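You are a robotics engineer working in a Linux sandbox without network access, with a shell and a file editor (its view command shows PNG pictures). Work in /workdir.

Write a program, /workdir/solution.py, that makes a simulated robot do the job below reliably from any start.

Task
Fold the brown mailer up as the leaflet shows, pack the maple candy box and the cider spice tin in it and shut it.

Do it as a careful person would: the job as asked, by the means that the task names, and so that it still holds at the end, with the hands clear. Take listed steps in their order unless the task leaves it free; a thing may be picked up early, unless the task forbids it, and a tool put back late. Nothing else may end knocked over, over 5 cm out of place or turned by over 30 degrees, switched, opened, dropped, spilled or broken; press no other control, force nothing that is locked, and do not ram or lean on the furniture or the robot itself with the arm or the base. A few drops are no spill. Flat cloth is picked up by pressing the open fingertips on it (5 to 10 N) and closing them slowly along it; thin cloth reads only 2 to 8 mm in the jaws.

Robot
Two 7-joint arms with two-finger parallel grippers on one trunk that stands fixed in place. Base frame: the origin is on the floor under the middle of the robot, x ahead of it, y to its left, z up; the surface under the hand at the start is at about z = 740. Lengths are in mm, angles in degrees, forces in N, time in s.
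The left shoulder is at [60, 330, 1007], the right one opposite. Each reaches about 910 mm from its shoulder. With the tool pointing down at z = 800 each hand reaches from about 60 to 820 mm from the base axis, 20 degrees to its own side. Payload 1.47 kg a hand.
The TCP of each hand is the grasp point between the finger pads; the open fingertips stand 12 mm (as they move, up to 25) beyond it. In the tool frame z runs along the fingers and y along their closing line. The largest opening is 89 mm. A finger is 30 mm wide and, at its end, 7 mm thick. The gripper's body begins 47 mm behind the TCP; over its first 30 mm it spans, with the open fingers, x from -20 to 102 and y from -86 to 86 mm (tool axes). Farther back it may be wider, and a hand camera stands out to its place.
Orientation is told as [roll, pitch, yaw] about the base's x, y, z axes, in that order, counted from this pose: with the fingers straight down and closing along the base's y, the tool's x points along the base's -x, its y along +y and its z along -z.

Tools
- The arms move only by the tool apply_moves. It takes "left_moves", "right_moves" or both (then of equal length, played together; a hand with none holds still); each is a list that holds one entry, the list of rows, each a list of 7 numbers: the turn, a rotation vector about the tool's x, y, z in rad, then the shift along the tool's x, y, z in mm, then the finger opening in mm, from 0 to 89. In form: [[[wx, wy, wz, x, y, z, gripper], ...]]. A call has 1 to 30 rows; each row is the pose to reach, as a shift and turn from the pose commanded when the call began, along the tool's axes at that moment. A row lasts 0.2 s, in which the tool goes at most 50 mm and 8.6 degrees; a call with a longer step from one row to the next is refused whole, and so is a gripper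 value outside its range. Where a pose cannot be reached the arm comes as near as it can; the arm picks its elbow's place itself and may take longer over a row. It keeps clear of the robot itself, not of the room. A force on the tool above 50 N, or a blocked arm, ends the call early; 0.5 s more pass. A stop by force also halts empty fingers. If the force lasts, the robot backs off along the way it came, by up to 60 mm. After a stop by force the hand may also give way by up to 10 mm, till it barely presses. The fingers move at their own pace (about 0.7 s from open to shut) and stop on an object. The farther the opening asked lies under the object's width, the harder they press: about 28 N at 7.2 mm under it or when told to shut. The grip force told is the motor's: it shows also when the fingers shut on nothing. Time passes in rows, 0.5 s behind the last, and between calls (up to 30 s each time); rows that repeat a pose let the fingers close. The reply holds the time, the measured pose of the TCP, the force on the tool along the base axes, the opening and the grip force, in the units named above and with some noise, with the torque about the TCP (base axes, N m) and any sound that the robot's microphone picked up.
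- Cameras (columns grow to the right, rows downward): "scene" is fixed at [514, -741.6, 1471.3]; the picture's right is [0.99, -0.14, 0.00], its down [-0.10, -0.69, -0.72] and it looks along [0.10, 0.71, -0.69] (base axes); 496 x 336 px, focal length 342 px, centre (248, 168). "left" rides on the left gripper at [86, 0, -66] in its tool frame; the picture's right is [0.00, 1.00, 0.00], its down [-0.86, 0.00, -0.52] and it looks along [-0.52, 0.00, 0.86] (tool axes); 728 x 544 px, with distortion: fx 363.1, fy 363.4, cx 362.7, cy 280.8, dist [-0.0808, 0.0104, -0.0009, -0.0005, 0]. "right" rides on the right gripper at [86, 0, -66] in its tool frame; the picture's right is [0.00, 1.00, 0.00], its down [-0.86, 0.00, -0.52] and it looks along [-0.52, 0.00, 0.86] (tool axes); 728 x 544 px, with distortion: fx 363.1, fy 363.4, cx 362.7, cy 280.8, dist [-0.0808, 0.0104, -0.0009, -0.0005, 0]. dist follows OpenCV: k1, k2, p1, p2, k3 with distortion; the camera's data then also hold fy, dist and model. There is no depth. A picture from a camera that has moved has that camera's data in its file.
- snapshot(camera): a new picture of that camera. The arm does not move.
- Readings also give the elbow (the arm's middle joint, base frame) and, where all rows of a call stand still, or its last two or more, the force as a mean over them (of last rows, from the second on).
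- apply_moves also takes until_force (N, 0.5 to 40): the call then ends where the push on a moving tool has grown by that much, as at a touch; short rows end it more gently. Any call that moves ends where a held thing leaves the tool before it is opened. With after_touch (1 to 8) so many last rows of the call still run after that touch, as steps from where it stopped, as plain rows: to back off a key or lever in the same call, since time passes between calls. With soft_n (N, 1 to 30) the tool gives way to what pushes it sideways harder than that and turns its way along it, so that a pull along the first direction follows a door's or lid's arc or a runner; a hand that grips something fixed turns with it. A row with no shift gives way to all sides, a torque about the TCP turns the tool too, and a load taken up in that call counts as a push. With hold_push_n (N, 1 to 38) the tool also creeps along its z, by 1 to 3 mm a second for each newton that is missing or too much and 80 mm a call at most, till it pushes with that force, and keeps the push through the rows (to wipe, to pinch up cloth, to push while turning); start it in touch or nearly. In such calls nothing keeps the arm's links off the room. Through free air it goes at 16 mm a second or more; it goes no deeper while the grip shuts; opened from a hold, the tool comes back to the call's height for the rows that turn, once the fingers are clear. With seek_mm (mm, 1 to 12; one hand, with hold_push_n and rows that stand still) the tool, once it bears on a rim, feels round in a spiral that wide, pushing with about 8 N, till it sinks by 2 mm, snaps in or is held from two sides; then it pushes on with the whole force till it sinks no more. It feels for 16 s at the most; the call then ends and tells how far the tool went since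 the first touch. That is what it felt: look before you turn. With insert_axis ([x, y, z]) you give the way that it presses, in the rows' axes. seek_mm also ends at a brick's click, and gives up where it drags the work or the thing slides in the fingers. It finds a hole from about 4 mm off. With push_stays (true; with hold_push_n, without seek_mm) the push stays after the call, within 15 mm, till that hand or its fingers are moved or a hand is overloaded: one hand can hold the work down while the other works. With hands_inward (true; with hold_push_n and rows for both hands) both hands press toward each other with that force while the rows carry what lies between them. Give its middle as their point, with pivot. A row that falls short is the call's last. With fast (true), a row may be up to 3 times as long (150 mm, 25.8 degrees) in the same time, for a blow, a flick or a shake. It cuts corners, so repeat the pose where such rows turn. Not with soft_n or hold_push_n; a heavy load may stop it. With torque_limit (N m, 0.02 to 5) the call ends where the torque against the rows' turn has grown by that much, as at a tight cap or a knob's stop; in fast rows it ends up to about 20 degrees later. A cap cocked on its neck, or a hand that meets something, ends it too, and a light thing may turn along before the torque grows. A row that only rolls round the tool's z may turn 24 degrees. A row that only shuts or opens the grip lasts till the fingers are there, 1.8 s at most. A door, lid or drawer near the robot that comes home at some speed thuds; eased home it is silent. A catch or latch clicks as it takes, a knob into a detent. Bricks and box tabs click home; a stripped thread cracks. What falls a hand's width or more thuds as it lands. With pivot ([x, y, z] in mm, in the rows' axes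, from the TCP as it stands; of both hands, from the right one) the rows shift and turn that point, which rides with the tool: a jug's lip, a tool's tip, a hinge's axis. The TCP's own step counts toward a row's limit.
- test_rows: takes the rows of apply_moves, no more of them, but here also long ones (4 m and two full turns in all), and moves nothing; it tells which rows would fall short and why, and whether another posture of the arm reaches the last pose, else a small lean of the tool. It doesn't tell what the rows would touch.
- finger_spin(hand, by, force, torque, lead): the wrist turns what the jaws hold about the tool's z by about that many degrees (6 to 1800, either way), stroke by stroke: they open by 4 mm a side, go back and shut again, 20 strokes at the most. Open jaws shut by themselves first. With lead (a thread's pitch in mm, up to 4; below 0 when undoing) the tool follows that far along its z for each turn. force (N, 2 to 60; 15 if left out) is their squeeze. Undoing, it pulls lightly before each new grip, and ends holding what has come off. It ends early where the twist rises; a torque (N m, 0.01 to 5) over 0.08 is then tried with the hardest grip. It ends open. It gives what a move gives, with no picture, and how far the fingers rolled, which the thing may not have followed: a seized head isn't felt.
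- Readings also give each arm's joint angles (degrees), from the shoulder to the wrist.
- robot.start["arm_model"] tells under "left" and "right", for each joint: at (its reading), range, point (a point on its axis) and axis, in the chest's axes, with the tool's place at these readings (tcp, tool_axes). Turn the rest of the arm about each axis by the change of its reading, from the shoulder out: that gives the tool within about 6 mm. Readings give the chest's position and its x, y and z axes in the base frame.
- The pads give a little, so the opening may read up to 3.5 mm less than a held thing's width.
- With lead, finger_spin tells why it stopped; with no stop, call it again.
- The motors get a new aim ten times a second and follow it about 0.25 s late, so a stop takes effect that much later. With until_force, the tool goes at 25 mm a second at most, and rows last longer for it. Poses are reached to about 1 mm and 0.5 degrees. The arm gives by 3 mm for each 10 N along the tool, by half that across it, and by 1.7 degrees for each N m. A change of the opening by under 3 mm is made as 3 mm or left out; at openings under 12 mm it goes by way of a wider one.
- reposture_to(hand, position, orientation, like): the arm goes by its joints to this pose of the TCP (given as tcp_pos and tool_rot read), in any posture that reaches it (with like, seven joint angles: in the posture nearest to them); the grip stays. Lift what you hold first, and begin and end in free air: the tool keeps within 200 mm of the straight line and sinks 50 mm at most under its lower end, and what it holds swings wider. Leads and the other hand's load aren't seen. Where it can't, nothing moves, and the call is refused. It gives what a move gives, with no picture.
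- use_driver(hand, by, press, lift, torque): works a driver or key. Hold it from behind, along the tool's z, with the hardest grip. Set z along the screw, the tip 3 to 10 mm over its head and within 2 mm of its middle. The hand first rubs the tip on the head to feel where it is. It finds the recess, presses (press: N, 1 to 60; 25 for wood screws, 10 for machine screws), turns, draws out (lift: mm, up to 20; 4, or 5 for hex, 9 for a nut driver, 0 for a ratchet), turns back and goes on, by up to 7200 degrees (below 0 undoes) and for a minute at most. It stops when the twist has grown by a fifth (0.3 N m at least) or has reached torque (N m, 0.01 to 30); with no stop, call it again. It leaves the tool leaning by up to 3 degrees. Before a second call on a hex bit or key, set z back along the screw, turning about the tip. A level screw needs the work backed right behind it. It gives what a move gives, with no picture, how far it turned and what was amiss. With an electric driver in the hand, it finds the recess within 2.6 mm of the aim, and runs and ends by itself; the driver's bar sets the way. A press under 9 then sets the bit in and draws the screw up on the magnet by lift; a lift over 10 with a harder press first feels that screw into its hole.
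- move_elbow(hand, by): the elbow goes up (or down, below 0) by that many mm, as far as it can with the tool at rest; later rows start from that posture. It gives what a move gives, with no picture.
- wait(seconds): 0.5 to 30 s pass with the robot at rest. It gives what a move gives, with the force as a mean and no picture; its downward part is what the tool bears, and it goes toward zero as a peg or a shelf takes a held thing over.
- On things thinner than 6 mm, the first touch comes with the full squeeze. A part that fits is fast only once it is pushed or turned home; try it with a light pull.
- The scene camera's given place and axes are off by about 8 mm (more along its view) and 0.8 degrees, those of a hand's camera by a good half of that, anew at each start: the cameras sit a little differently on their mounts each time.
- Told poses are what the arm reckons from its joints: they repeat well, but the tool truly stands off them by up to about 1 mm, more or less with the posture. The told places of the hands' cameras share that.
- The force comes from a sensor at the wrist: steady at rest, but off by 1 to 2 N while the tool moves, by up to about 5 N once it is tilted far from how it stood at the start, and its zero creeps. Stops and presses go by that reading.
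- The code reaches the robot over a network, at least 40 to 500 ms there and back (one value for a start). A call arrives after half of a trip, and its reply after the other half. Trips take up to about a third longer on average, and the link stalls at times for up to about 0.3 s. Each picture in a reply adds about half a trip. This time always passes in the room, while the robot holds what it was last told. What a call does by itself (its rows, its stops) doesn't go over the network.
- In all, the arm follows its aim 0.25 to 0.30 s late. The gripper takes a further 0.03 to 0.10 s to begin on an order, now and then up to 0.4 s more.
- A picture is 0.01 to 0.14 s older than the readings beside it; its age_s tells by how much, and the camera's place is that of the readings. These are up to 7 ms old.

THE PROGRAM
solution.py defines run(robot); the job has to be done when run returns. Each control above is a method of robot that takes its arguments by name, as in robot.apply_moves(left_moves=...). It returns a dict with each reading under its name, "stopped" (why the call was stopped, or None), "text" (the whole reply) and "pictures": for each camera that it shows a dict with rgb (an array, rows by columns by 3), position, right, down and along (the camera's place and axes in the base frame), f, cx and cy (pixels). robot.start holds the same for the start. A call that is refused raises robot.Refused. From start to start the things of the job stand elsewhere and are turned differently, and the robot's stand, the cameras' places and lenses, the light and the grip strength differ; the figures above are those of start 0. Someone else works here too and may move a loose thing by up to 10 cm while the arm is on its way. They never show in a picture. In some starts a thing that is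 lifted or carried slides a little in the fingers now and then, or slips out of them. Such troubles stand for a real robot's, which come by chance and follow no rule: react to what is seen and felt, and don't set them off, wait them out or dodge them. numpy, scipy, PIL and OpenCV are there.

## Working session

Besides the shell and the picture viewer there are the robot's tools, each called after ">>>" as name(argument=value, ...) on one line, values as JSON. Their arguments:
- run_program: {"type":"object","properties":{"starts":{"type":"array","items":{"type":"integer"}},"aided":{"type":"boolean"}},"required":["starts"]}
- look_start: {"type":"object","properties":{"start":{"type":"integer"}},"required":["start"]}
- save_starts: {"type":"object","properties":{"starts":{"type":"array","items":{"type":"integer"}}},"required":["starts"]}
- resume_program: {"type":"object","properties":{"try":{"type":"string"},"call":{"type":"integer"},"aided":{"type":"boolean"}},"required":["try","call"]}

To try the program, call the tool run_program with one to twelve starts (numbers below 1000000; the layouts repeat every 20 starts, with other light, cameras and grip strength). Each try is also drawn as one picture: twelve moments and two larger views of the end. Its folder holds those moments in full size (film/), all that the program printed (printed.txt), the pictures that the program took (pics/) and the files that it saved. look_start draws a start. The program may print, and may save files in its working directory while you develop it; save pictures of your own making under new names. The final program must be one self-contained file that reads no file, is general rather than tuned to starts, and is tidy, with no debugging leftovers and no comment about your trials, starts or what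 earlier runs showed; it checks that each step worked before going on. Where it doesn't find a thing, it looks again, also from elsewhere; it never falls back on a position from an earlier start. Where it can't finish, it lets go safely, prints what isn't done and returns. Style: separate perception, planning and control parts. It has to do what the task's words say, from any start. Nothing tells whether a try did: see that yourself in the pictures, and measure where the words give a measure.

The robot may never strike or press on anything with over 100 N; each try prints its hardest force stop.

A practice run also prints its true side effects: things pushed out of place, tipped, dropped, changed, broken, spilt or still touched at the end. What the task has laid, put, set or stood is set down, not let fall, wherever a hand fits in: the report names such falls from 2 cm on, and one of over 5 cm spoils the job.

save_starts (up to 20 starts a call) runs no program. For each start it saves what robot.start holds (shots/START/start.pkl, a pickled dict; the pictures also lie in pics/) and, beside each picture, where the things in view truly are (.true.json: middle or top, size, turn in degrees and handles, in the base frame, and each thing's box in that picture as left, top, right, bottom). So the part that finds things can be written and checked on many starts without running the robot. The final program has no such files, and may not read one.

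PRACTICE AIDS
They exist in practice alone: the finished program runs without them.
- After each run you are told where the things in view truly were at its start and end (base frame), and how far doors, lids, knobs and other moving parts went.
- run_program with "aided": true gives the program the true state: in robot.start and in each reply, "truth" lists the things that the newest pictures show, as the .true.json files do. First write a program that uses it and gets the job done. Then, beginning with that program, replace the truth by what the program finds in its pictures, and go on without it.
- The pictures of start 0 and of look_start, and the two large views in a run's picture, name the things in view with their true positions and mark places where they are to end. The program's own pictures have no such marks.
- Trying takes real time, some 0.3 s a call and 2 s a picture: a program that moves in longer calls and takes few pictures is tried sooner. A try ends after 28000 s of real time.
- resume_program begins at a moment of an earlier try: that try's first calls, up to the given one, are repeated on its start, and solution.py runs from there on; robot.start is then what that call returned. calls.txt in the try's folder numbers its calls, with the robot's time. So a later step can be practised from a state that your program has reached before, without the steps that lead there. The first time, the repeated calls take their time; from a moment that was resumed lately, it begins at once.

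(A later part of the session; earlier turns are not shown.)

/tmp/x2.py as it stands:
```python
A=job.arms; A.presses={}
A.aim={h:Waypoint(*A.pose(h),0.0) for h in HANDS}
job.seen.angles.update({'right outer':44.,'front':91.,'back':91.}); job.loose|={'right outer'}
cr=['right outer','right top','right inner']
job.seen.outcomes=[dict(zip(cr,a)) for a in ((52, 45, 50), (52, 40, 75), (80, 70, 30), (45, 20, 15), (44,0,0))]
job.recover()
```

```bash
cd /workdir; cat src/b_perception.py
```

```text
# ======================================================================================================================
# Perception
# ======================================================================================================================

class View:
    """A picture with its camera model. The mount is the camera's own error: a shift and a turn in its axes."""

    def __init__(self, camera, picture, mount=np.zeros(6)):
        self.camera, self.picture = camera, picture
        self.focal = vec(picture["f"], picture.get("fy", picture["f"]))
        self.centre = vec(picture["cx"], picture["cy"])
        self.dist = np.array(picture.get("dist", np.zeros(5)), float)
        self.rgb = cv2.GaussianBlur(np.asarray(picture["rgb"], np.float32), (0, 0), 0.8)
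        self.set_mount(mount)

        red, green, blue = np.moveaxis(cv2.GaussianBlur(self.rgb, (0, 0), 1.0) + 4, 2, 0)
        warmth, yellowness = np.log(red / green), np.log(green / blue)
        greenish = (warmth < -0.06) & (green > blue) & (green > 60)
        if greenish.mean() > 0.02:
            cast, light = np.median(warmth[greenish]) + 0.19, np.median(green[greenish])
        else:
            cast, light = 0.0, 130.0
        dark = (np.maximum(red, green) < 0.52 * light) & (np.abs(warmth - cast - 0.1) < 0.2) & (yellowness < 0.3)
        dark = cv2.morphologyEx((dark | (red + green < 60)).astype(np.uint8), cv2.MORPH_OPEN, np.ones((9, 9)))
        self.gripper = cv2.dilate(dark, np.ones((7, 7))) > 0
        self.green = (warmth < cast - 0.05) & ~self.gripper
        self.wood = (warmth > cast + 0.33) & ~self.gripper
        self.deep_green = (warmth < cast - 0.1) & (yellowness > 0.08) & (green < 1.3 * light)
        self.card = (np.abs(warmth - cast - 0.18) < 0.13) & (yellowness > 0.14) & ~self.gripper
        self.red = (warmth > cast + 0.1) & (yellowness < 0.42 * warmth + 0.04) & (red > 0.8 * light)
        self.white = ((np.minimum(red, blue) > min(1.25 * light, 190)) & (yellowness < 0.2 + cast / 2)
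                      & (np.abs(warmth - cast / 2) < 0.13))
        self.pale = (green > 0.7 * light) & (np.abs(warmth - cast - 0.02) < 0.09) & (yellowness < 0.25 + cast / 2)

    def set_mount(self, mount):
        told = np.column_stack([self.picture[key] for key in ("right", "down", "along")])
        self.position = np.asarray(self.picture["position"], float) + told @ mount[:3]
        self.axes = told @ Rotation.from_rotvec(np.radians(mount[3:])).as_matrix()

    def project(self, points):
        """Pixels of points in the base frame; those out of the lens's field come out far off the picture."""
        local = (points - self.position) @ self.axes
        depth = np.maximum(local[..., 2], 1e-3)
        x, y = local[..., 0] / depth, local[..., 1] / depth
        r2 = np.minimum(x * x + y * y, 3.0)
        k1, k2, p1, p2, k3 = self.dist
        scale = 1 + r2 * (k1 + r2 * (k2 + r2 * k3))
        bent = np.stack([x * scale + 2 * p1 * x * y + p2 * (r2 + 2 * x * x),
                         y * scale + 2 * p2 * x * y + p1 * (r2 + 2 * y * y)], -1)
        return np.where(r2[..., None] < 3.0, self.centre + self.focal * bent, -1e4)

    def sample(self, image, pixels, outside=0.0):
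        pixels = np.asarray(pixels, np.float32)
        return cv2.remap(image.astype(np.float32, copy=False), pixels[..., 0], pixels[..., 1], cv2.INTER_LINEAR,
                         borderValue=outside)


class Plan:
    """A level raster over the work area: rows run along x, columns along y."""

    def __init__(self, z, step, x_range=(280, 940), y_range=(-700, 700)):
        self.step, self.corner = step, vec(x_range[0], y_range[0])
        x, y = np.meshgrid(np.arange(*x_range, step), np.arange(*y_range, step), indexing="ij")
        self.points = np.stack([x, y, np.full(x.shape, z)], -1)

    def place(self, row, column):
        return self.corner + self.step * vec(row, column)


def locate_blank(views, table_z):
    """The rough frame of the flat blank by its outline on the green top, or None."""
    plan = Plan(table_z + CARD, 4.0)
    evidence = sum(view.sample(view.card * 1.0 - view.green, view.project(plan.points)) for view in views)
    evidence = cv2.copyMakeBorder(np.clip(evidence, -1, 1), 80, 80, 80, 80, cv2.BORDER_CONSTANT, value=0)
    best = (0.0, None)
    for yaw in range(-70, 71, 2):
        shape = np.zeros((161, 161), np.uint8)
        for panel in PANELS.values():
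            corners = panel.outline @ turn(Z, yaw)[:2, :2].T / plan.step + 80
            cv2.fillConvexPoly(shape, np.round(corners[:, ::-1] * 16).astype(np.int32), 1, shift=4)
        ring = cv2.dilate(shape, np.ones((9, 9))) - shape
        template = (shape / shape.sum() - ring / ring.sum()).astype(np.float32) / 2
        _, score, _, (column, row) = cv2.minMaxLoc(cv2.matchTemplate(evidence, template, cv2.TM_CCORR))
        if score > best[0]:
            best = (score, Frame(*plan.place(row, column), table_z, yaw))
    return best[1] if best[0] > 0.55 else None


def locate_table_edge(views, table_z):
    """A frame on the table's front edge with u pointing onto the table, or None. A wooden rim borders the green."""
    rim = 4.5
    plan = Plan(table_z, 1.0, (280, 640), (-450, 450))
    found = []
    for view in views:
        pixels = view.project(plan.points[:, ::5])
        rgb = view.sample(view.rgb, pixels)
        green = (view.sample(view.green, pixels) > 0.5).astype(np.uint8)
        green = cv2.morphologyEx(green, cv2.MORPH_OPEN, np.ones((15, 7)))
        wood = rgb[..., 0] > 1.18 * rgb[..., 1] + 2
        for column, row in enumerate(green.argmax(0)):
            if row > 5 and wood[row - 4:row, column].any():
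                found.append(plan.place(row - 0.5, 5 * column))
    if len(found) < 30:
        return None
    x, y = np.array(found).T
    offset, slope = np.median(x), 0.0
    for band in (25, 8, 3):
        close = np.abs(x - offset - slope * y) < band
        if close.sum() < 25:
            return None
        slope, offset = np.polyfit(y[close], x[close], 1)
    return Frame(offset - rim, 0.0, table_z, -math.degrees(math.atan(slope)))


def locate_item(view, item, table_z):
    """The frame of an item on the table (u along its length) by its white top or label, or None."""
    plan = Plan(table_z + item.height, 1.5)
    pixels = view.project(plan.points)
    white, pale, red, green = (view.sample(mask, pixels) > 0.5
                               for mask in (view.white, view.pale, view.red, view.green))
    unseen = view.sample(view.gripper, pixels, outside=1.0) > 0.5
    brightness = view.sample(view.rgb[..., 0], pixels)
    label = vec(item.length, item.width) * ((1, 1) if item is CANDY else (0.9, 0.8))
    for face in (white, white | pale):
        bright = cv2.morphologyEx((face | red).astype(np.uint8), cv2.MORPH_CLOSE, np.ones((5, 5)))
        for contour in cv2.findContours(bright, cv2.RETR_EXTERNAL, cv2.CHAIN_APPROX_NONE)[0]:
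            (column, row), sides, angle = cv2.minAreaRect(contour)
            size = np.sort(sides)[::-1] * plan.step
            if np.any(size < label - 9) or np.any(size > label + 20):
                continue
            blob = cv2.drawContours(np.zeros_like(bright), [contour], 0, 1, -1)
            inside, grown = blob > 0, cv2.dilate(blob, np.ones((5, 5))) > 0
            ring = (cv2.dilate(blob, np.ones((21, 21))) > 0) & ~grown & ~unseen
            if (unseen[grown].any() or inside.sum() * plan.step ** 2 < 0.7 * size.prod()
                    or green[ring].mean() < 0.4 or face[inside].mean() < 0.4
                    or np.median(brightness[ring]) > 0.7 * np.median(brightness[face & inside])):
                continue
            if item is TIN:
                m = cv2.moments(blob, True)
                heading = math.degrees(math.atan2(2 * m["mu11"], m["mu20"] - m["mu02"])) / 2
            else:
                heading = angle if sides[0] > sides[1] else angle + 90
            return Frame(*plan.place(row, column), table_z, 90 - heading)
    return None


def make_edge_samples(spacing=5.0):
    """Points along the panels' borders: the panel's number, the point, and the way out of the panel there."""
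    numbers, points, outward = [], [], []
    for number, panel in enumerate(PANELS.values()):
        for start, end in zip(panel.outline, np.roll(panel.outline, -1, 0)):
            length = np.linalg.norm(end - start)
            count = int(length // spacing) - 1
            for share in (np.arange(count) + 1) / (count + 1):
                numbers.append(number)
                points.append((*(start + share * (end - start)), CARD / 2))
                outward.append(((end - start)[1] / length, (start - end)[0] / length, 0))
    return np.array(numbers), np.array(points), np.array(outward)


EDGE_PANEL, EDGE_POINT, EDGE_OUTWARD = make_edge_samples()


class Shape:
    """The mailer at a place with its fold angles."""

    def __init__(self, frame, angles):
        self.frame, self.angles = frame, dict(angles)
        poses = panel_poses(angles).values()
        self.rotations = np.array([frame.axes @ rotation for rotation, _ in poses])
        self.shifts = np.array([frame.to_base(shift) for _, shift in poses])

    def changed(self, step, free):
        """The shape after a step in u, v, yaw and the free angles."""
        folded = {name: self.angles.get(name, 0.0) + change for name, change in zip(free, step[3:])}
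        return Shape(self.frame.moved(*step[:3]), {**self.angles, **folded})

    def place(self, numbers, points):
        return np.einsum("nij,nj->ni", self.rotations[numbers], points) + self.shifts[numbers]

    def first_hit(self, eye, targets, skip):
        """Where the rays from the eye through the targets first meet a panel: the distance and its number, or -1."""
        rays = (targets - eye) / np.linalg.norm(targets - eye, axis=1)[:, None]
        nearest, hit = np.full(len(rays), np.inf), np.full(len(rays), -1)
        for number, panel in enumerate(PANELS.values()):
            origin, local = (eye - self.shifts[number]) @ self.rotations[number], rays @ self.rotations[number]
            distance = (CARD / 2 - origin[2]) / np.where(np.abs(local[:, 2]) < 1e-6, 1e-6, local[:, 2])
            sides = np.roll(panel.outline, -1, 0) - panel.outline
            reach = (origin[:2] + distance[:, None] * local[:, :2])[:, None] - panel.outline
            inside = ((sides[:, 0] * reach[..., 1] - sides[:, 1] * reach[..., 0])
                      > -1.5 * np.linalg.norm(sides, axis=1)).all(1)
            closer = inside & (distance > 0) & (distance < nearest) & (skip != number)
            nearest[closer], hit[closer] = distance[closer], number
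        return nearest, hit


class Outline:
    """The edges of a shape that a view should show, each with the picture's edges found along its normal."""

    def __init__(self, view, shape, table_edge, reach):
        self.view, self.reach = view, reach
        middle = shape.place(EDGE_PANEL, EDGE_POINT)
        normals = shape.rotations[EDGE_PANEL][:, :, 2]
        outward = np.einsum("nij,nj->ni", shape.rotations[EDGE_PANEL], EDGE_OUTWARD)
        sight = middle - view.position
        distance = np.linalg.norm(sight, axis=1)
        across = np.cross(sight, np.cross(normals, outward))
        across /= np.linalg.norm(across, axis=1)[:, None] + 1e-9
        across *= np.where((across * outward).sum(1) < 0, -1, 1)[:, None]
        faces = np.sign((across * normals).sum(1))
        points = EDGE_POINT + faces[:, None] * Z * CARD / 2
        rims = shape.place(EDGE_PANEL, points)

        front, _ = shape.first_hit(view.position, rims, EDGE_PANEL)
        beyond, behind = shape.first_hit(view.position, rims + 4 * across, EDGE_PANEL)
        level = np.abs((shape.rotations[behind][:, :, 2] * normals).sum(1)) > 0.9
        step_down = np.where(behind >= 0, beyond - distance, 1e3) * np.abs((sight * normals).sum(1)) / distance
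        hidden = (front < distance - 6) | (behind >= 0) & (step_down < np.where(level, 9, 0))
        ground = view.position + sight * ((table_edge.origin[2] - view.position[2])
                                          / np.minimum(sight[:, 2], -1e-3))[:, None]
        on_green = (behind < 0) & (table_edge.to_local(ground)[:, 0] > 10)

        pixels = view.project(rims)
        along = view.project(rims + np.cross(normals, outward)) - pixels
        along /= np.linalg.norm(along, axis=1)[:, None] + 1e-9
        normal = along[:, ::-1] * (1, -1)
        normal *= np.sign(((view.project(rims + across) - pixels) * normal).sum(1))[:, None]
        keep = ~hidden & (distance > 65) & (view.sample(view.gripper, pixels[None], outside=1.0)[0] < 0.01)

        self.numbers, self.points, self.on_green = EDGE_PANEL[keep], points[keep], on_green[keep]
        self.pixels, self.normal = pixels[keep], normal[keep]
        self.offsets, self.strengths = self.find_edges(along[keep]) if keep.any() else (np.zeros((0, 6)),) * 2

    def find_edges(self, along):
        """The six clearest edges on each normal: their offsets in pixels and their strengths from 0 to 1."""
        view, steps = self.view, np.arange(-self.reach - 2, self.reach + 3.0)
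        lines = self.pixels[:, None] + steps[None, :, None] * self.normal[:, None]
        rgb = np.mean([view.sample(view.rgb, lines + k * along[:, None]) for k in (-2, 0, 2)], 0) + 4
        blocked = view.sample(view.gripper, lines, outside=1.0) > 0.01
        level = (rgb[:, 2:] + rgb[:, :-2]).mean(2) / 2
        slope = (rgb[:, 2:] - rgb[:, :-2]) / level[..., None] / 2
        greening, shading = (slope[..., 1] - slope[..., 0]) / 0.05, slope.mean(2) / 0.04
        response = np.where(self.on_green[:, None], np.maximum(greening, 0), np.hypot(greening, shading))
        response[blocked[:, 2:] | blocked[:, :-2]] = 0
        before, peak, after = response[:, :-2], response[:, 1:-1], response[:, 2:]
        offsets = steps[2:-2] + np.clip((after - before) / (2 * (2 * peak - before - after) + 1e-9), -0.5, 0.5)
        strengths = np.where((peak > before) & (peak >= after), peak ** 3 / (peak ** 3 + 0.4), 0)
        strengths *= np.where(self.on_green, 1.0, 0.6)[:, None]
        best = np.argsort(-strengths, axis=1)[:, :6]
        return np.take_along_axis(offsets, best, 1), np.take_along_axis(strengths, best, 1)

    def drift(self, shape):
        """How far each edge point of another shape lies from this outline's, along the normal."""
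        return ((self.view.project(shape.place(self.numbers, self.points)) - self.pixels) * self.normal).sum(1)


def align_edges(slopes, offsets, strengths, prior, spread, search):
    """The step of the parameters that lays the model's edges on the picture's, and each edge point's support.

    An edge point moves by slopes @ step. The step is expected at prior, give or take spread. With search, the
    best of many random steps are polished; else only the zero step is.
    """
    def match(step, width):
        weights = strengths * np.exp(-0.5 * ((offsets - (slopes @ step)[:, None]) / width) ** 2)
        best = weights.argmax(1)[:, None]
        return np.take_along_axis(offsets, best, 1)[:, 0], np.take_along_axis(weights, best, 1)[:, 0]

    def merit(step, width):
        return match(step, width)[1].sum() - 2 * (((step - prior) / spread) ** 2).sum()

    def polish(step):
        for width in (4, 3, 2.2, 1.6, 1.2, 1.2):
            targets, weights = match(step, width)
            weighted = slopes.T * weights / (2 + width) ** 2
            step = np.linalg.solve(weighted @ slopes + np.diag(spread ** -2.0),
                                   weighted @ targets + prior / spread ** 2)
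        return step

    def scan(step):
        for k in range(3, len(step)):
            trials = [step + np.eye(len(step))[k] * spread[k] * t for t in np.linspace(-2, 2, 21)]
            step = max(trials, key=lambda trial: merit(trial, 2.0))
        return step

    starts = [np.zeros(len(spread))]
    if search:
        trials = np.zeros((600, len(spread)))
        trials[:, :3] = prior[:3] + np.random.default_rng(0).normal(size=(600, 3)) * spread[:3]
        starts += sorted(trials, key=lambda trial: -merit(trial, 3.0))[:8]
        starts = [scan(polish(scan(start))) for start in starts]
    step = max((polish(start) for start in starts), key=lambda trial: merit(trial, 1.5))
    return step, match(step, 2.0)[1]


def silhouette_error(view, shape, table_edge):
    """The area (cm2) in which a view shows table or floor where the shape has card, or card on the bare table."""
    step = 0.03
    x, y = np.meshgrid(np.arange(-1.1, 1.1, step), np.arange(-0.8, 0.8, step))
    targets = view.position + np.column_stack([x.ravel(), y.ravel(), np.ones(x.size)]) @ view.axes.T
    distance, hit = shape.first_hit(view.position, targets, -1)
    reach = (view.position[2] - table_edge.origin[2]) / np.maximum(view.position[2] - targets[:, 2], 1e-3)
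    ground = view.position + reach[:, None] * (targets - view.position)
    bare = (hit < 0) & (table_edge.to_local(ground)[:, 0] > 10) & (np.abs(shape.frame.to_local(ground)) < 400).all(1)
    pixels = view.project(targets)[None]
    card, other = (view.sample(mask, pixels)[0] > 0.5 for mask in (view.card, view.green | view.wood))
    side = step * np.where(hit >= 0, distance, reach).clip(150, 350) / 10
    return (side ** 2)[(hit >= 0) & other | bare & card].sum()


Fit = namedtuple("Fit", "shape quality evidence")


def fit_mailer(views, guess, table_edge, play, slack=(8.0, 8.0, 3.0)):
    """Fit the mailer's place, and the angles named in play (each with its likely error), to the views' edges.

    The result's quality is the share of the edge points that were found. Its evidence weighs each of them against
    the chance of finding an edge there anyway, less what the silhouettes contradict.
    """
    free, spread = list(play), vec(*slack, *play.values())
    shape, total = guess, np.zeros(len(spread))
    for reach, search in ((36, True), (20, True), (14, False)):
        outlines = [Outline(view, shape, table_edge, reach) for view in views]
        if sum(len(outline.numbers) for outline in outlines) < 30:
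            return Fit(guess, 0.0, -np.inf)
        nudged = [shape.changed(step, free) for step in 0.1 * np.eye(len(spread))]
        slopes = np.vstack([np.column_stack([outline.drift(s) / 0.1 for s in nudged]) for outline in outlines])
        offsets = np.vstack([outline.offsets for outline in outlines])
        strengths = np.vstack([outline.strengths for outline in outlines])
        step, weights = align_edges(slopes, offsets, strengths, -total, spread, search)
        shape, total = shape.changed(step, free), total + step
    found, chance = weights > 0.2, np.clip((strengths > 0.25).sum(1) * 5 / (2 * reach), 0.1, 0.75)
    evidence = np.log(np.where(found, 0.75 / chance, 0.25 / (1 - chance))).sum()
    return Fit(shape, found.mean(), evidence - 2 * sum(silhouette_error(view, shape, table_edge) for view in views))


def calibrate(views, guess, table_edge):
    """Find the flat blank and the errors of both hand cameras' mounts together, from views with different yaws."""
    spread = vec(20, 20, 6, *([3.0] * 3 + [0.35] * 3) * 2)
    shape, total = Shape(guess, {}), np.zeros(len(spread))

    def mount(values, camera):
        return values[3:].reshape(2, 6)[HANDS.index(camera)]

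    def drift(outline, step):
        outline.view.set_mount(mount(total + step, outline.view.camera))
        return outline.drift(shape.changed(step[:3], []))

    for width in (12, 6, 3, 1.5, 1.5):
        for view in views:
            view.set_mount(mount(total, view.camera))
        outlines = [Outline(view, shape, table_edge, int(2.5 * width) + 3) for view in views]
        slopes = np.vstack([np.column_stack([drift(outline, step) / 0.05 for step in 0.05 * np.eye(len(spread))])
                            for outline in outlines])
        offsets = np.vstack([outline.offsets for outline in outlines])
        strengths = np.vstack([outline.strengths * outline.on_green[:, None] for outline in outlines])
        step = np.zeros(len(spread))
        for _ in range(5):
            weights = strengths * np.exp(-0.5 * ((offsets - (slopes @ step)[:, None]) / width) ** 2)
            targets = (weights * offsets).sum(1) / (weights.sum(1) + 1e-9)
            weighted = slopes.T * weights.max(1) / (1 + width) ** 2
            step = np.linalg.solve(weighted @ slopes + np.diag(spread ** -2.0),
                                   weighted @ targets - total / spread ** 2)
        shape, total = shape.changed(step[:3], []), total + step
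    for view in views:
        view.set_mount(mount(total, view.camera))
    quality = (weights.max(1) > 0.3).sum() / max(1, sum(outline.on_green.sum() for outline in outlines))
    return shape.frame, {hand: mount(total, hand) for hand in HANDS}, quality


class Tracker:
    """What is known about the work, kept up to date from the hand cameras."""

    def __init__(self, camera):
        self.camera = camera
        self.mounts = {hand: np.zeros(6) for hand in HANDS}
        self.table_z = NOMINAL_TABLE_Z
        self.frame = self.edge = None
        self.angles, self.places = {}, {}
        self.outcomes = [{}]

    def views(self, hands=HANDS):
        return [View(hand, self.camera(hand), self.mounts[hand]) for hand in hands]

    def find_blank(self, views):
        self.frame = locate_blank(views, self.table_z)
        self.edge = locate_table_edge(views, self.table_z) or self.edge
        return self.frame is not None and self.edge is not None

    def calibrate(self, views):
        frame, mounts, quality = calibrate(views, self.frame, self.edge)
        if quality < 0.75:
            return False
        self.frame, self.mounts = frame, mounts
        self.edge = locate_table_edge(views, self.table_z) or self.edge
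        return True

    def find_item(self, item, views):
        """Take the item's place from the nearest view that shows it."""
        found = [(np.linalg.norm(view.position - place.origin), k, place) for k, view in enumerate(views)
                 for place in [locate_item(view, item, self.table_z)] if place]
        if found:
            self.places[item] = min(found)[2]
        return bool(found)

    def shows_packed(self, item, views):
        """Whether the mailer's inside shows the tin's deep green, or the candy box's white and red."""
        u, v = np.meshgrid(np.arange(-44.0, 45), np.arange(-80.0, 81))
        inside = self.frame.to_base(np.stack([u, v, np.full(u.shape, 27.0)], -1))
        areas = [view.sample(view.deep_green if item is TIN else view.white | view.pale | view.red,
                             view.project(inside)).sum() for view in views]
        return max(areas) > (0.08 if item is TIN else 0.5) * item.length * item.width

    def anticipate(self, angles):
        """Panels are about to be folded to these angles. Each may get there, stop part way or stay as it is."""
        ranges = [np.linspace(goal, last, 2 + int(abs(goal - last) // 45))
                  for name, goal in angles.items() for last in [self.angles.get(name, 0.0)]]
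        self.outcomes = [dict(zip(angles, outcome)) for outcome in itertools.product(*ranges)]

    def follow(self, views, play, least_quality=0.62):
        """Update the mailer's place and the angles in play. False if it is not about where it was."""
        fits = [fit_mailer(views, Shape(self.frame, {**self.angles, **outcome}), self.edge,
                           {**play, **dict.fromkeys(outcome, 12.0)}) for outcome in self.outcomes]
        fit = max(fits, key=lambda fit: fit.evidence + 20 * (fit is fits[0]))
        if fit.quality < least_quality:
            return False
        self.frame, self.angles, self.outcomes = fit.shape.frame, fit.shape.angles, [{}]
        return True

    def search(self, views, play):
        """Find the mailer even if it has been moved."""
        last, grid = self.frame, range(-80, 81, 40)
        angles = [{**self.angles, **outcome} for outcome in self.outcomes]
        guesses = [Shape(last, each) for each in angles]
        guesses += [Shape(last.moved(du, dv, dyaw), angles[0]) for du in grid for dv in grid for dyaw in (-12, 12)]
        fits = [fit_mailer(views, guess, self.edge, {}, (16.0, 16.0, 7.0)) for guess in guesses]
        self.frame = max(fits, key=lambda fit: fit.evidence).shape.frame
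        if self.follow(views, play, 0.55):
            return True
        self.frame = last
        return False

    def inset(self, v=0.0):
        """How far the floor's middle line, there along its length, lies behind the table's edge."""
        return self.edge.to_local(self.frame.to_base((0, v, 0)))[0]
```

```bash
cd /workdir; cat dev/build.py; cat dev/hooks.py; cat dev/lg.sh; python3 dev/build.py dev; wc -l solution.py; ls runs | tail -12
```

```text
"""build.py final | dev [statefile] [stop_after_step] [crutch]"""
import sys,glob
src=''.join(open(f).read() for f in sorted(glob.glob('/workdir/src/[a-e]_*.py')))
open('/workdir/dev/sol.py','w').write(src)
if sys.argv[1]=='dev':
    kw=dict(a.split('=') for a in sys.argv[2:])
    src+='\n\nDEV=%r\n'%kw+open('/workdir/dev/hooks.py').read()
if sys.argv[1]!='sol': open('/workdir/solution.py','w').write(src)
import pickle as _pk, time as _time, copy as _copy
np.set_printoptions(precision=1,suppress=True,linewidth=200)
_D=dict(n=0,truth={},fresh={},log=[],t=0)
def _ab(n): return {'front':'FW','back':'BW','lid':'LID','flap':'TF'}.get(n) or ''.join(w[0] for w in n.split()).upper()
_TN={'front wall':'front','back wall':'back','lid':'lid','tuck flap':'flap'}
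for _h in HANDS: _TN.update({f'{_h} front ear':f'{_h} front ear',f'{_h} back ear':f'{_h} back ear',f'{_h} outer wall':f'{_h} outer',f'{_h} wall top':f'{_h} top',f'{_h} inner wall':f'{_h} inner',f'{_h} lid wing':f'{_h} wing'})
def _true_angles(T): return {k:T['brown mailer '+n]['now'] for n,k in _TN.items() if 'brown mailer '+n in T}
def _true_frame(T):
    if 'brown mailer' not in T: return None
    m=T['brown mailer']; yaw=wrap(m['yaw']+90); A=[(0,0)]; B=[m['centre'][:2]]
    for n,uv in {'front wall':(-54,0),'back wall':(54,0),'left outer wall':(0,98),'right outer wall':(0,-98)}.items():
        if 'brown mailer '+n in T: A.append(uv); B.append(T['brown mailer '+n]['pivot'][:2])
    A=np.array(A,float);B=np.array(B,float)
    if len(A)>=4:
        a=A-A.mean(0); c=B-B.mean(0); yaw=float(np.clip(math.degrees(math.atan2((a[:,0]*c[:,1]-a[:,1]*c[:,0]).sum(),(a*c).sum())),yaw-.5,yaw+.5))
    return Frame(*(B.mean(0)-turn(Z,yaw)[:2,:2]@A.mean(0)),740,yaw)
def _fv(F): return vec(*F.origin[:2],F.yaw)
def _take(r):
    if r.get('truth'):
        _D['fresh']={t['name']:t for t in r['truth']}
        for n in ('brown mailer',CANDY.name,TIN.name):
            if n in _D['fresh'] and n in _D['truth']:
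                d=vec(*_D['fresh'][n]['centre'])-_D['truth'][n]['centre']
                if np.linalg.norm(d)>(7 if n[0]=='b' else 2.5):
                    o=f"  {_D['n']} MOVED {n[:5]} {d} to {_D['fresh'][n]['centre']}"; _D['log'].append(o)
                    if not _D['job'].arms.loads and _D.get('k') not in(1,8) and not (n[0]!='b' and _D.get('k',0)>11): print(o)
        _D['truth'].update(_D['fresh'])
class _Rob:
    def __init__(s,r): s._r=r; s.start=r.start; s.Refused=r.Refused; _take(r.start)
    def __getattr__(s,k):
        f=getattr(s._r,k)
        def g(**a):
            _D['n']+=1; r=f(**a); _take(r); _D['t']=r.get('t',_D['t'])
            if k=='snapshot': _D.setdefault('acc',{}).update(_D['fresh']); return r
            J=_D['job']; o=''
            for h in HANDS:
                if J.frame is not None and (h+'_moves' in a or a.get('hand')==h or k=='wait'):
                    R=Rotation.from_euler('xyz',r[h+'_tool_rot'],degrees=True).as_matrix()@TOOL_DOWN
                    o+=f" {h[0]}{J.frame.to_local(vec(*r[h+'_tcp_pos'])+finger_reach(r[h+'_gripper_width'])*R[:,2])} F{vec(*r[h+'_force'])} w{r[h+'_gripper_width']}"
            ex=[l.split('; the commanded')[0] for l in r['text'].split('\n') if l.startswith(('stopped','heard','row ')) or 'short' in l]
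            ta=_true_angles(_D['fresh'])
            _D['log'].append(f"{_D['n']} {k[:5]}{o} {ex or ''} "+' '.join(f'{_ab(n)}{v:.0f}' for n,v in ta.items() if abs(v)>1))
            ex=[e for e in ex if 'as was asked' not in e and 'click' not in e]
            if ex: print('  NOTE',_D['n'],ex)
            return r
        return g
_follow=Tracker.follow
def _follow2(s,views,play,least_quality=0.62):
    g=(_fv(s.frame),{**s.angles,**s.outcomes[0]}); outs=s.outcomes; _fm=globals()['fit_mailer']; got=[]; slack=(8.,8.,3.)
    def fm(*a): got.append(_fm(*a)); return got[-1]
    globals()['fit_mailer']=fm
    try: ok=_follow(s,views,play,least_quality)
    finally: globals()['fit_mailer']=_fm
    fit=max(got,key=lambda f:f.evidence+20*(f is got[0])); play={**play,**dict.fromkeys(outs[0],12.)}
    T=_D.pop('acc',{}); TF=_true_frame(T); ta=_true_angles(T); F=fit.shape.frame
    _D.setdefault('fits',[]).append(dict(n=_D['n'],pos=[(v.camera,list(v.picture['position'])) for v in views],mounts=s.mounts,guess=g,play=play,slack=slack,edge=_fv(s.edge),true=None if TF is None else _fv(TF),ta=ta,fit=(_fv(F),dict(fit.shape.angles))))
    o=f"  {_D['n']} fit q{fit.quality:.2f} ev{fit.evidence:.0f}{'' if fit is got[0] else ' ALT'} {_fv(F)}"; bad=not ok or fit is not got[0]
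    if TF: e=_fv(F)-_fv(TF); o+=f' e{e}'; bad|=np.abs(e[:2]).max()>4 or abs(e[2])>2
    for n in play:
        a=fit.shape.angles[n]
        if n in ta:
            if abs(a-ta[n])>3 or play[n]>6: o+=f" {_ab(n)}{a:.0f}/{ta[n]:.0f}"
            bad|=abs(a-ta[n])>(8 if 'ear' in n or 'wing' in n or n in('lid','flap') else 5)
        elif play[n]>6: o+=f" {_ab(n)}{a:.0f}"
    if DEV.get('crutch') and TF and bad:
        s.frame=TF; s.angles={**s.angles,**outs[0],**ta}; s.outcomes=[{}]; o+=' CRUTCH'; ok=True
    _D['log'].append(o)
    if not DEV.get('quiet') or bad or fit.quality<.6: print(o)
    return ok
Tracker.follow=_follow2
_cal=Tracker.calibrate
def _cal2(s,views):
    ok=_cal(s,views); TF=_true_frame(_D['truth'])
    print('  cal',ok,_fv(s.frame),'' if TF is None else _fv(s.frame)-_fv(TF),'edge',_fv(s.edge)); return ok
Tracker.calibrate=_cal2
_fi=Tracker.find_item
def _fi2(s,item,views):
    ok=_fi(s,item,views); t=_D['fresh'].get(item.name) or _D['truth'].get(item.name)
    e=_fv(s.places[item]) if ok else None
    if ok and t: e=e-vec(*t['centre'][:2],t['yaw']); e[2]=wrap(e[2],180)
    o=f"  {_D['n']} {item.name[:5]} {e}"; _D['log'].append(o)
    if not ok or not DEV.get('quiet'): print(o)
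    return ok
Tracker.find_item=_fi2
_sp=Tracker.shows_packed
def _sp2(s,item,views):
    ok=_sp(s,item,views); t=_D['truth'].get(item.name)
    o=f"  {_D['n']} packed {item.name[:5]} {ok} {s.frame.to_local(t['centre']) if t else ''}"; _D['log'].append(o)
    if t and ok!=bool(np.all(np.abs(s.frame.to_local(t['centre'])[:2])<(54,98))): print(o,'WRONG')
    return ok
Tracker.shows_packed=_sp2
def _dump(job):
    c=lambda v:('F',*v.origin,v.yaw) if isinstance(v,Frame) else v
    S={k:c(v) for k,v in vars(job.seen).items() if k not in('camera','places')}; S['places']={i.name:c(p) for i,p in job.seen.places.items()}
    return dict(seen=S,job={k:c(v) for k,v in vars(job).items() if k not in('arms','seen','taken')},aim={h:tuple(w) for h,w in job.arms.aim.items()},presses=job.arms.presses,n=_D['n'])
def _load(job,d):
    c=lambda v:Frame(*v[1:]) if isinstance(v,tuple) and len(v)==5 and isinstance(v[0],str) else v
    for k,v in d['seen'].items(): setattr(job.seen,k,c(v))
    job.seen.places={i:c(d['seen']['places'][i.name]) for i in (CANDY,TIN) if i.name in d['seen']['places']}
    for k,v in d['job'].items(): setattr(job,k,c(v))
    job.arms.aim={h:Waypoint(*w) for h,w in d['aim'].items()}; job.arms.presses=d['presses']; _D['n']=d['n']
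def run(robot):
    job=Job(_Rob(robot)); _D['job']=job; steps=job.steps(); first=k=0; states={}
    if 'state' in DEV:
        first=int(DEV['step']); _load(job,_pk.load(open(DEV['state'],'rb'))[first])
    if 'tries' in DEV: globals()['TRIES']=int(DEV['tries'])
    try:
        if 'pre' in DEV: exec(open(DEV['pre']).read(),globals(),dict(job=job))
        for k in range(first,int(DEV.get('last',len(steps)-1))+1):
            _D['k']=k; what,step=steps[k]; states[k]=_copy.deepcopy(_dump(job)); _D['log'].append(f'== {k} {what}')
            if not DEV.get('quiet'): print(f"{k} {what[:28]} @{_D['n']} t{_D['t']:.0f}")
            if not job.attempt(what,step):
                print('FAILED at',k,what,_D['n']); job.let_go(); break
        else: states[k+1]=_copy.deepcopy(_dump(job)); print('END',_D['n'],_D['t'])
    finally:
        _pk.dump(states,open('states.pkl','wb')); _pk.dump(_D.get('fits'),open('fits.pkl','wb')); open('log.txt','w').write('\n'.join(_D['log']))
#!/bin/bash
# lg.sh RUN from to : log lines by call number, short
awk -v a=$2 -v b=$3 '{n=$1+0} n>=a && n<=b && $2!="repos"' /workdir/runs/$1/log.txt | sed 's/ apply//; s/\[ */[/g; s/  */ /g; s/stopped in row//; s/(the readings are from after the stop)//; s/the force on the tool passed its limit at//' | cut -c1-${4:-150}
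1837 solution.py
042_start16
042_start17
042_start18
042_start19
043_start19
044_start19
045_start19
046_start19
047_start19
048_start19
049_start19
050_start19
```

```bash
cd /workdir; python3 dev/build.py dev quiet=1
```

```text
(no output)
```

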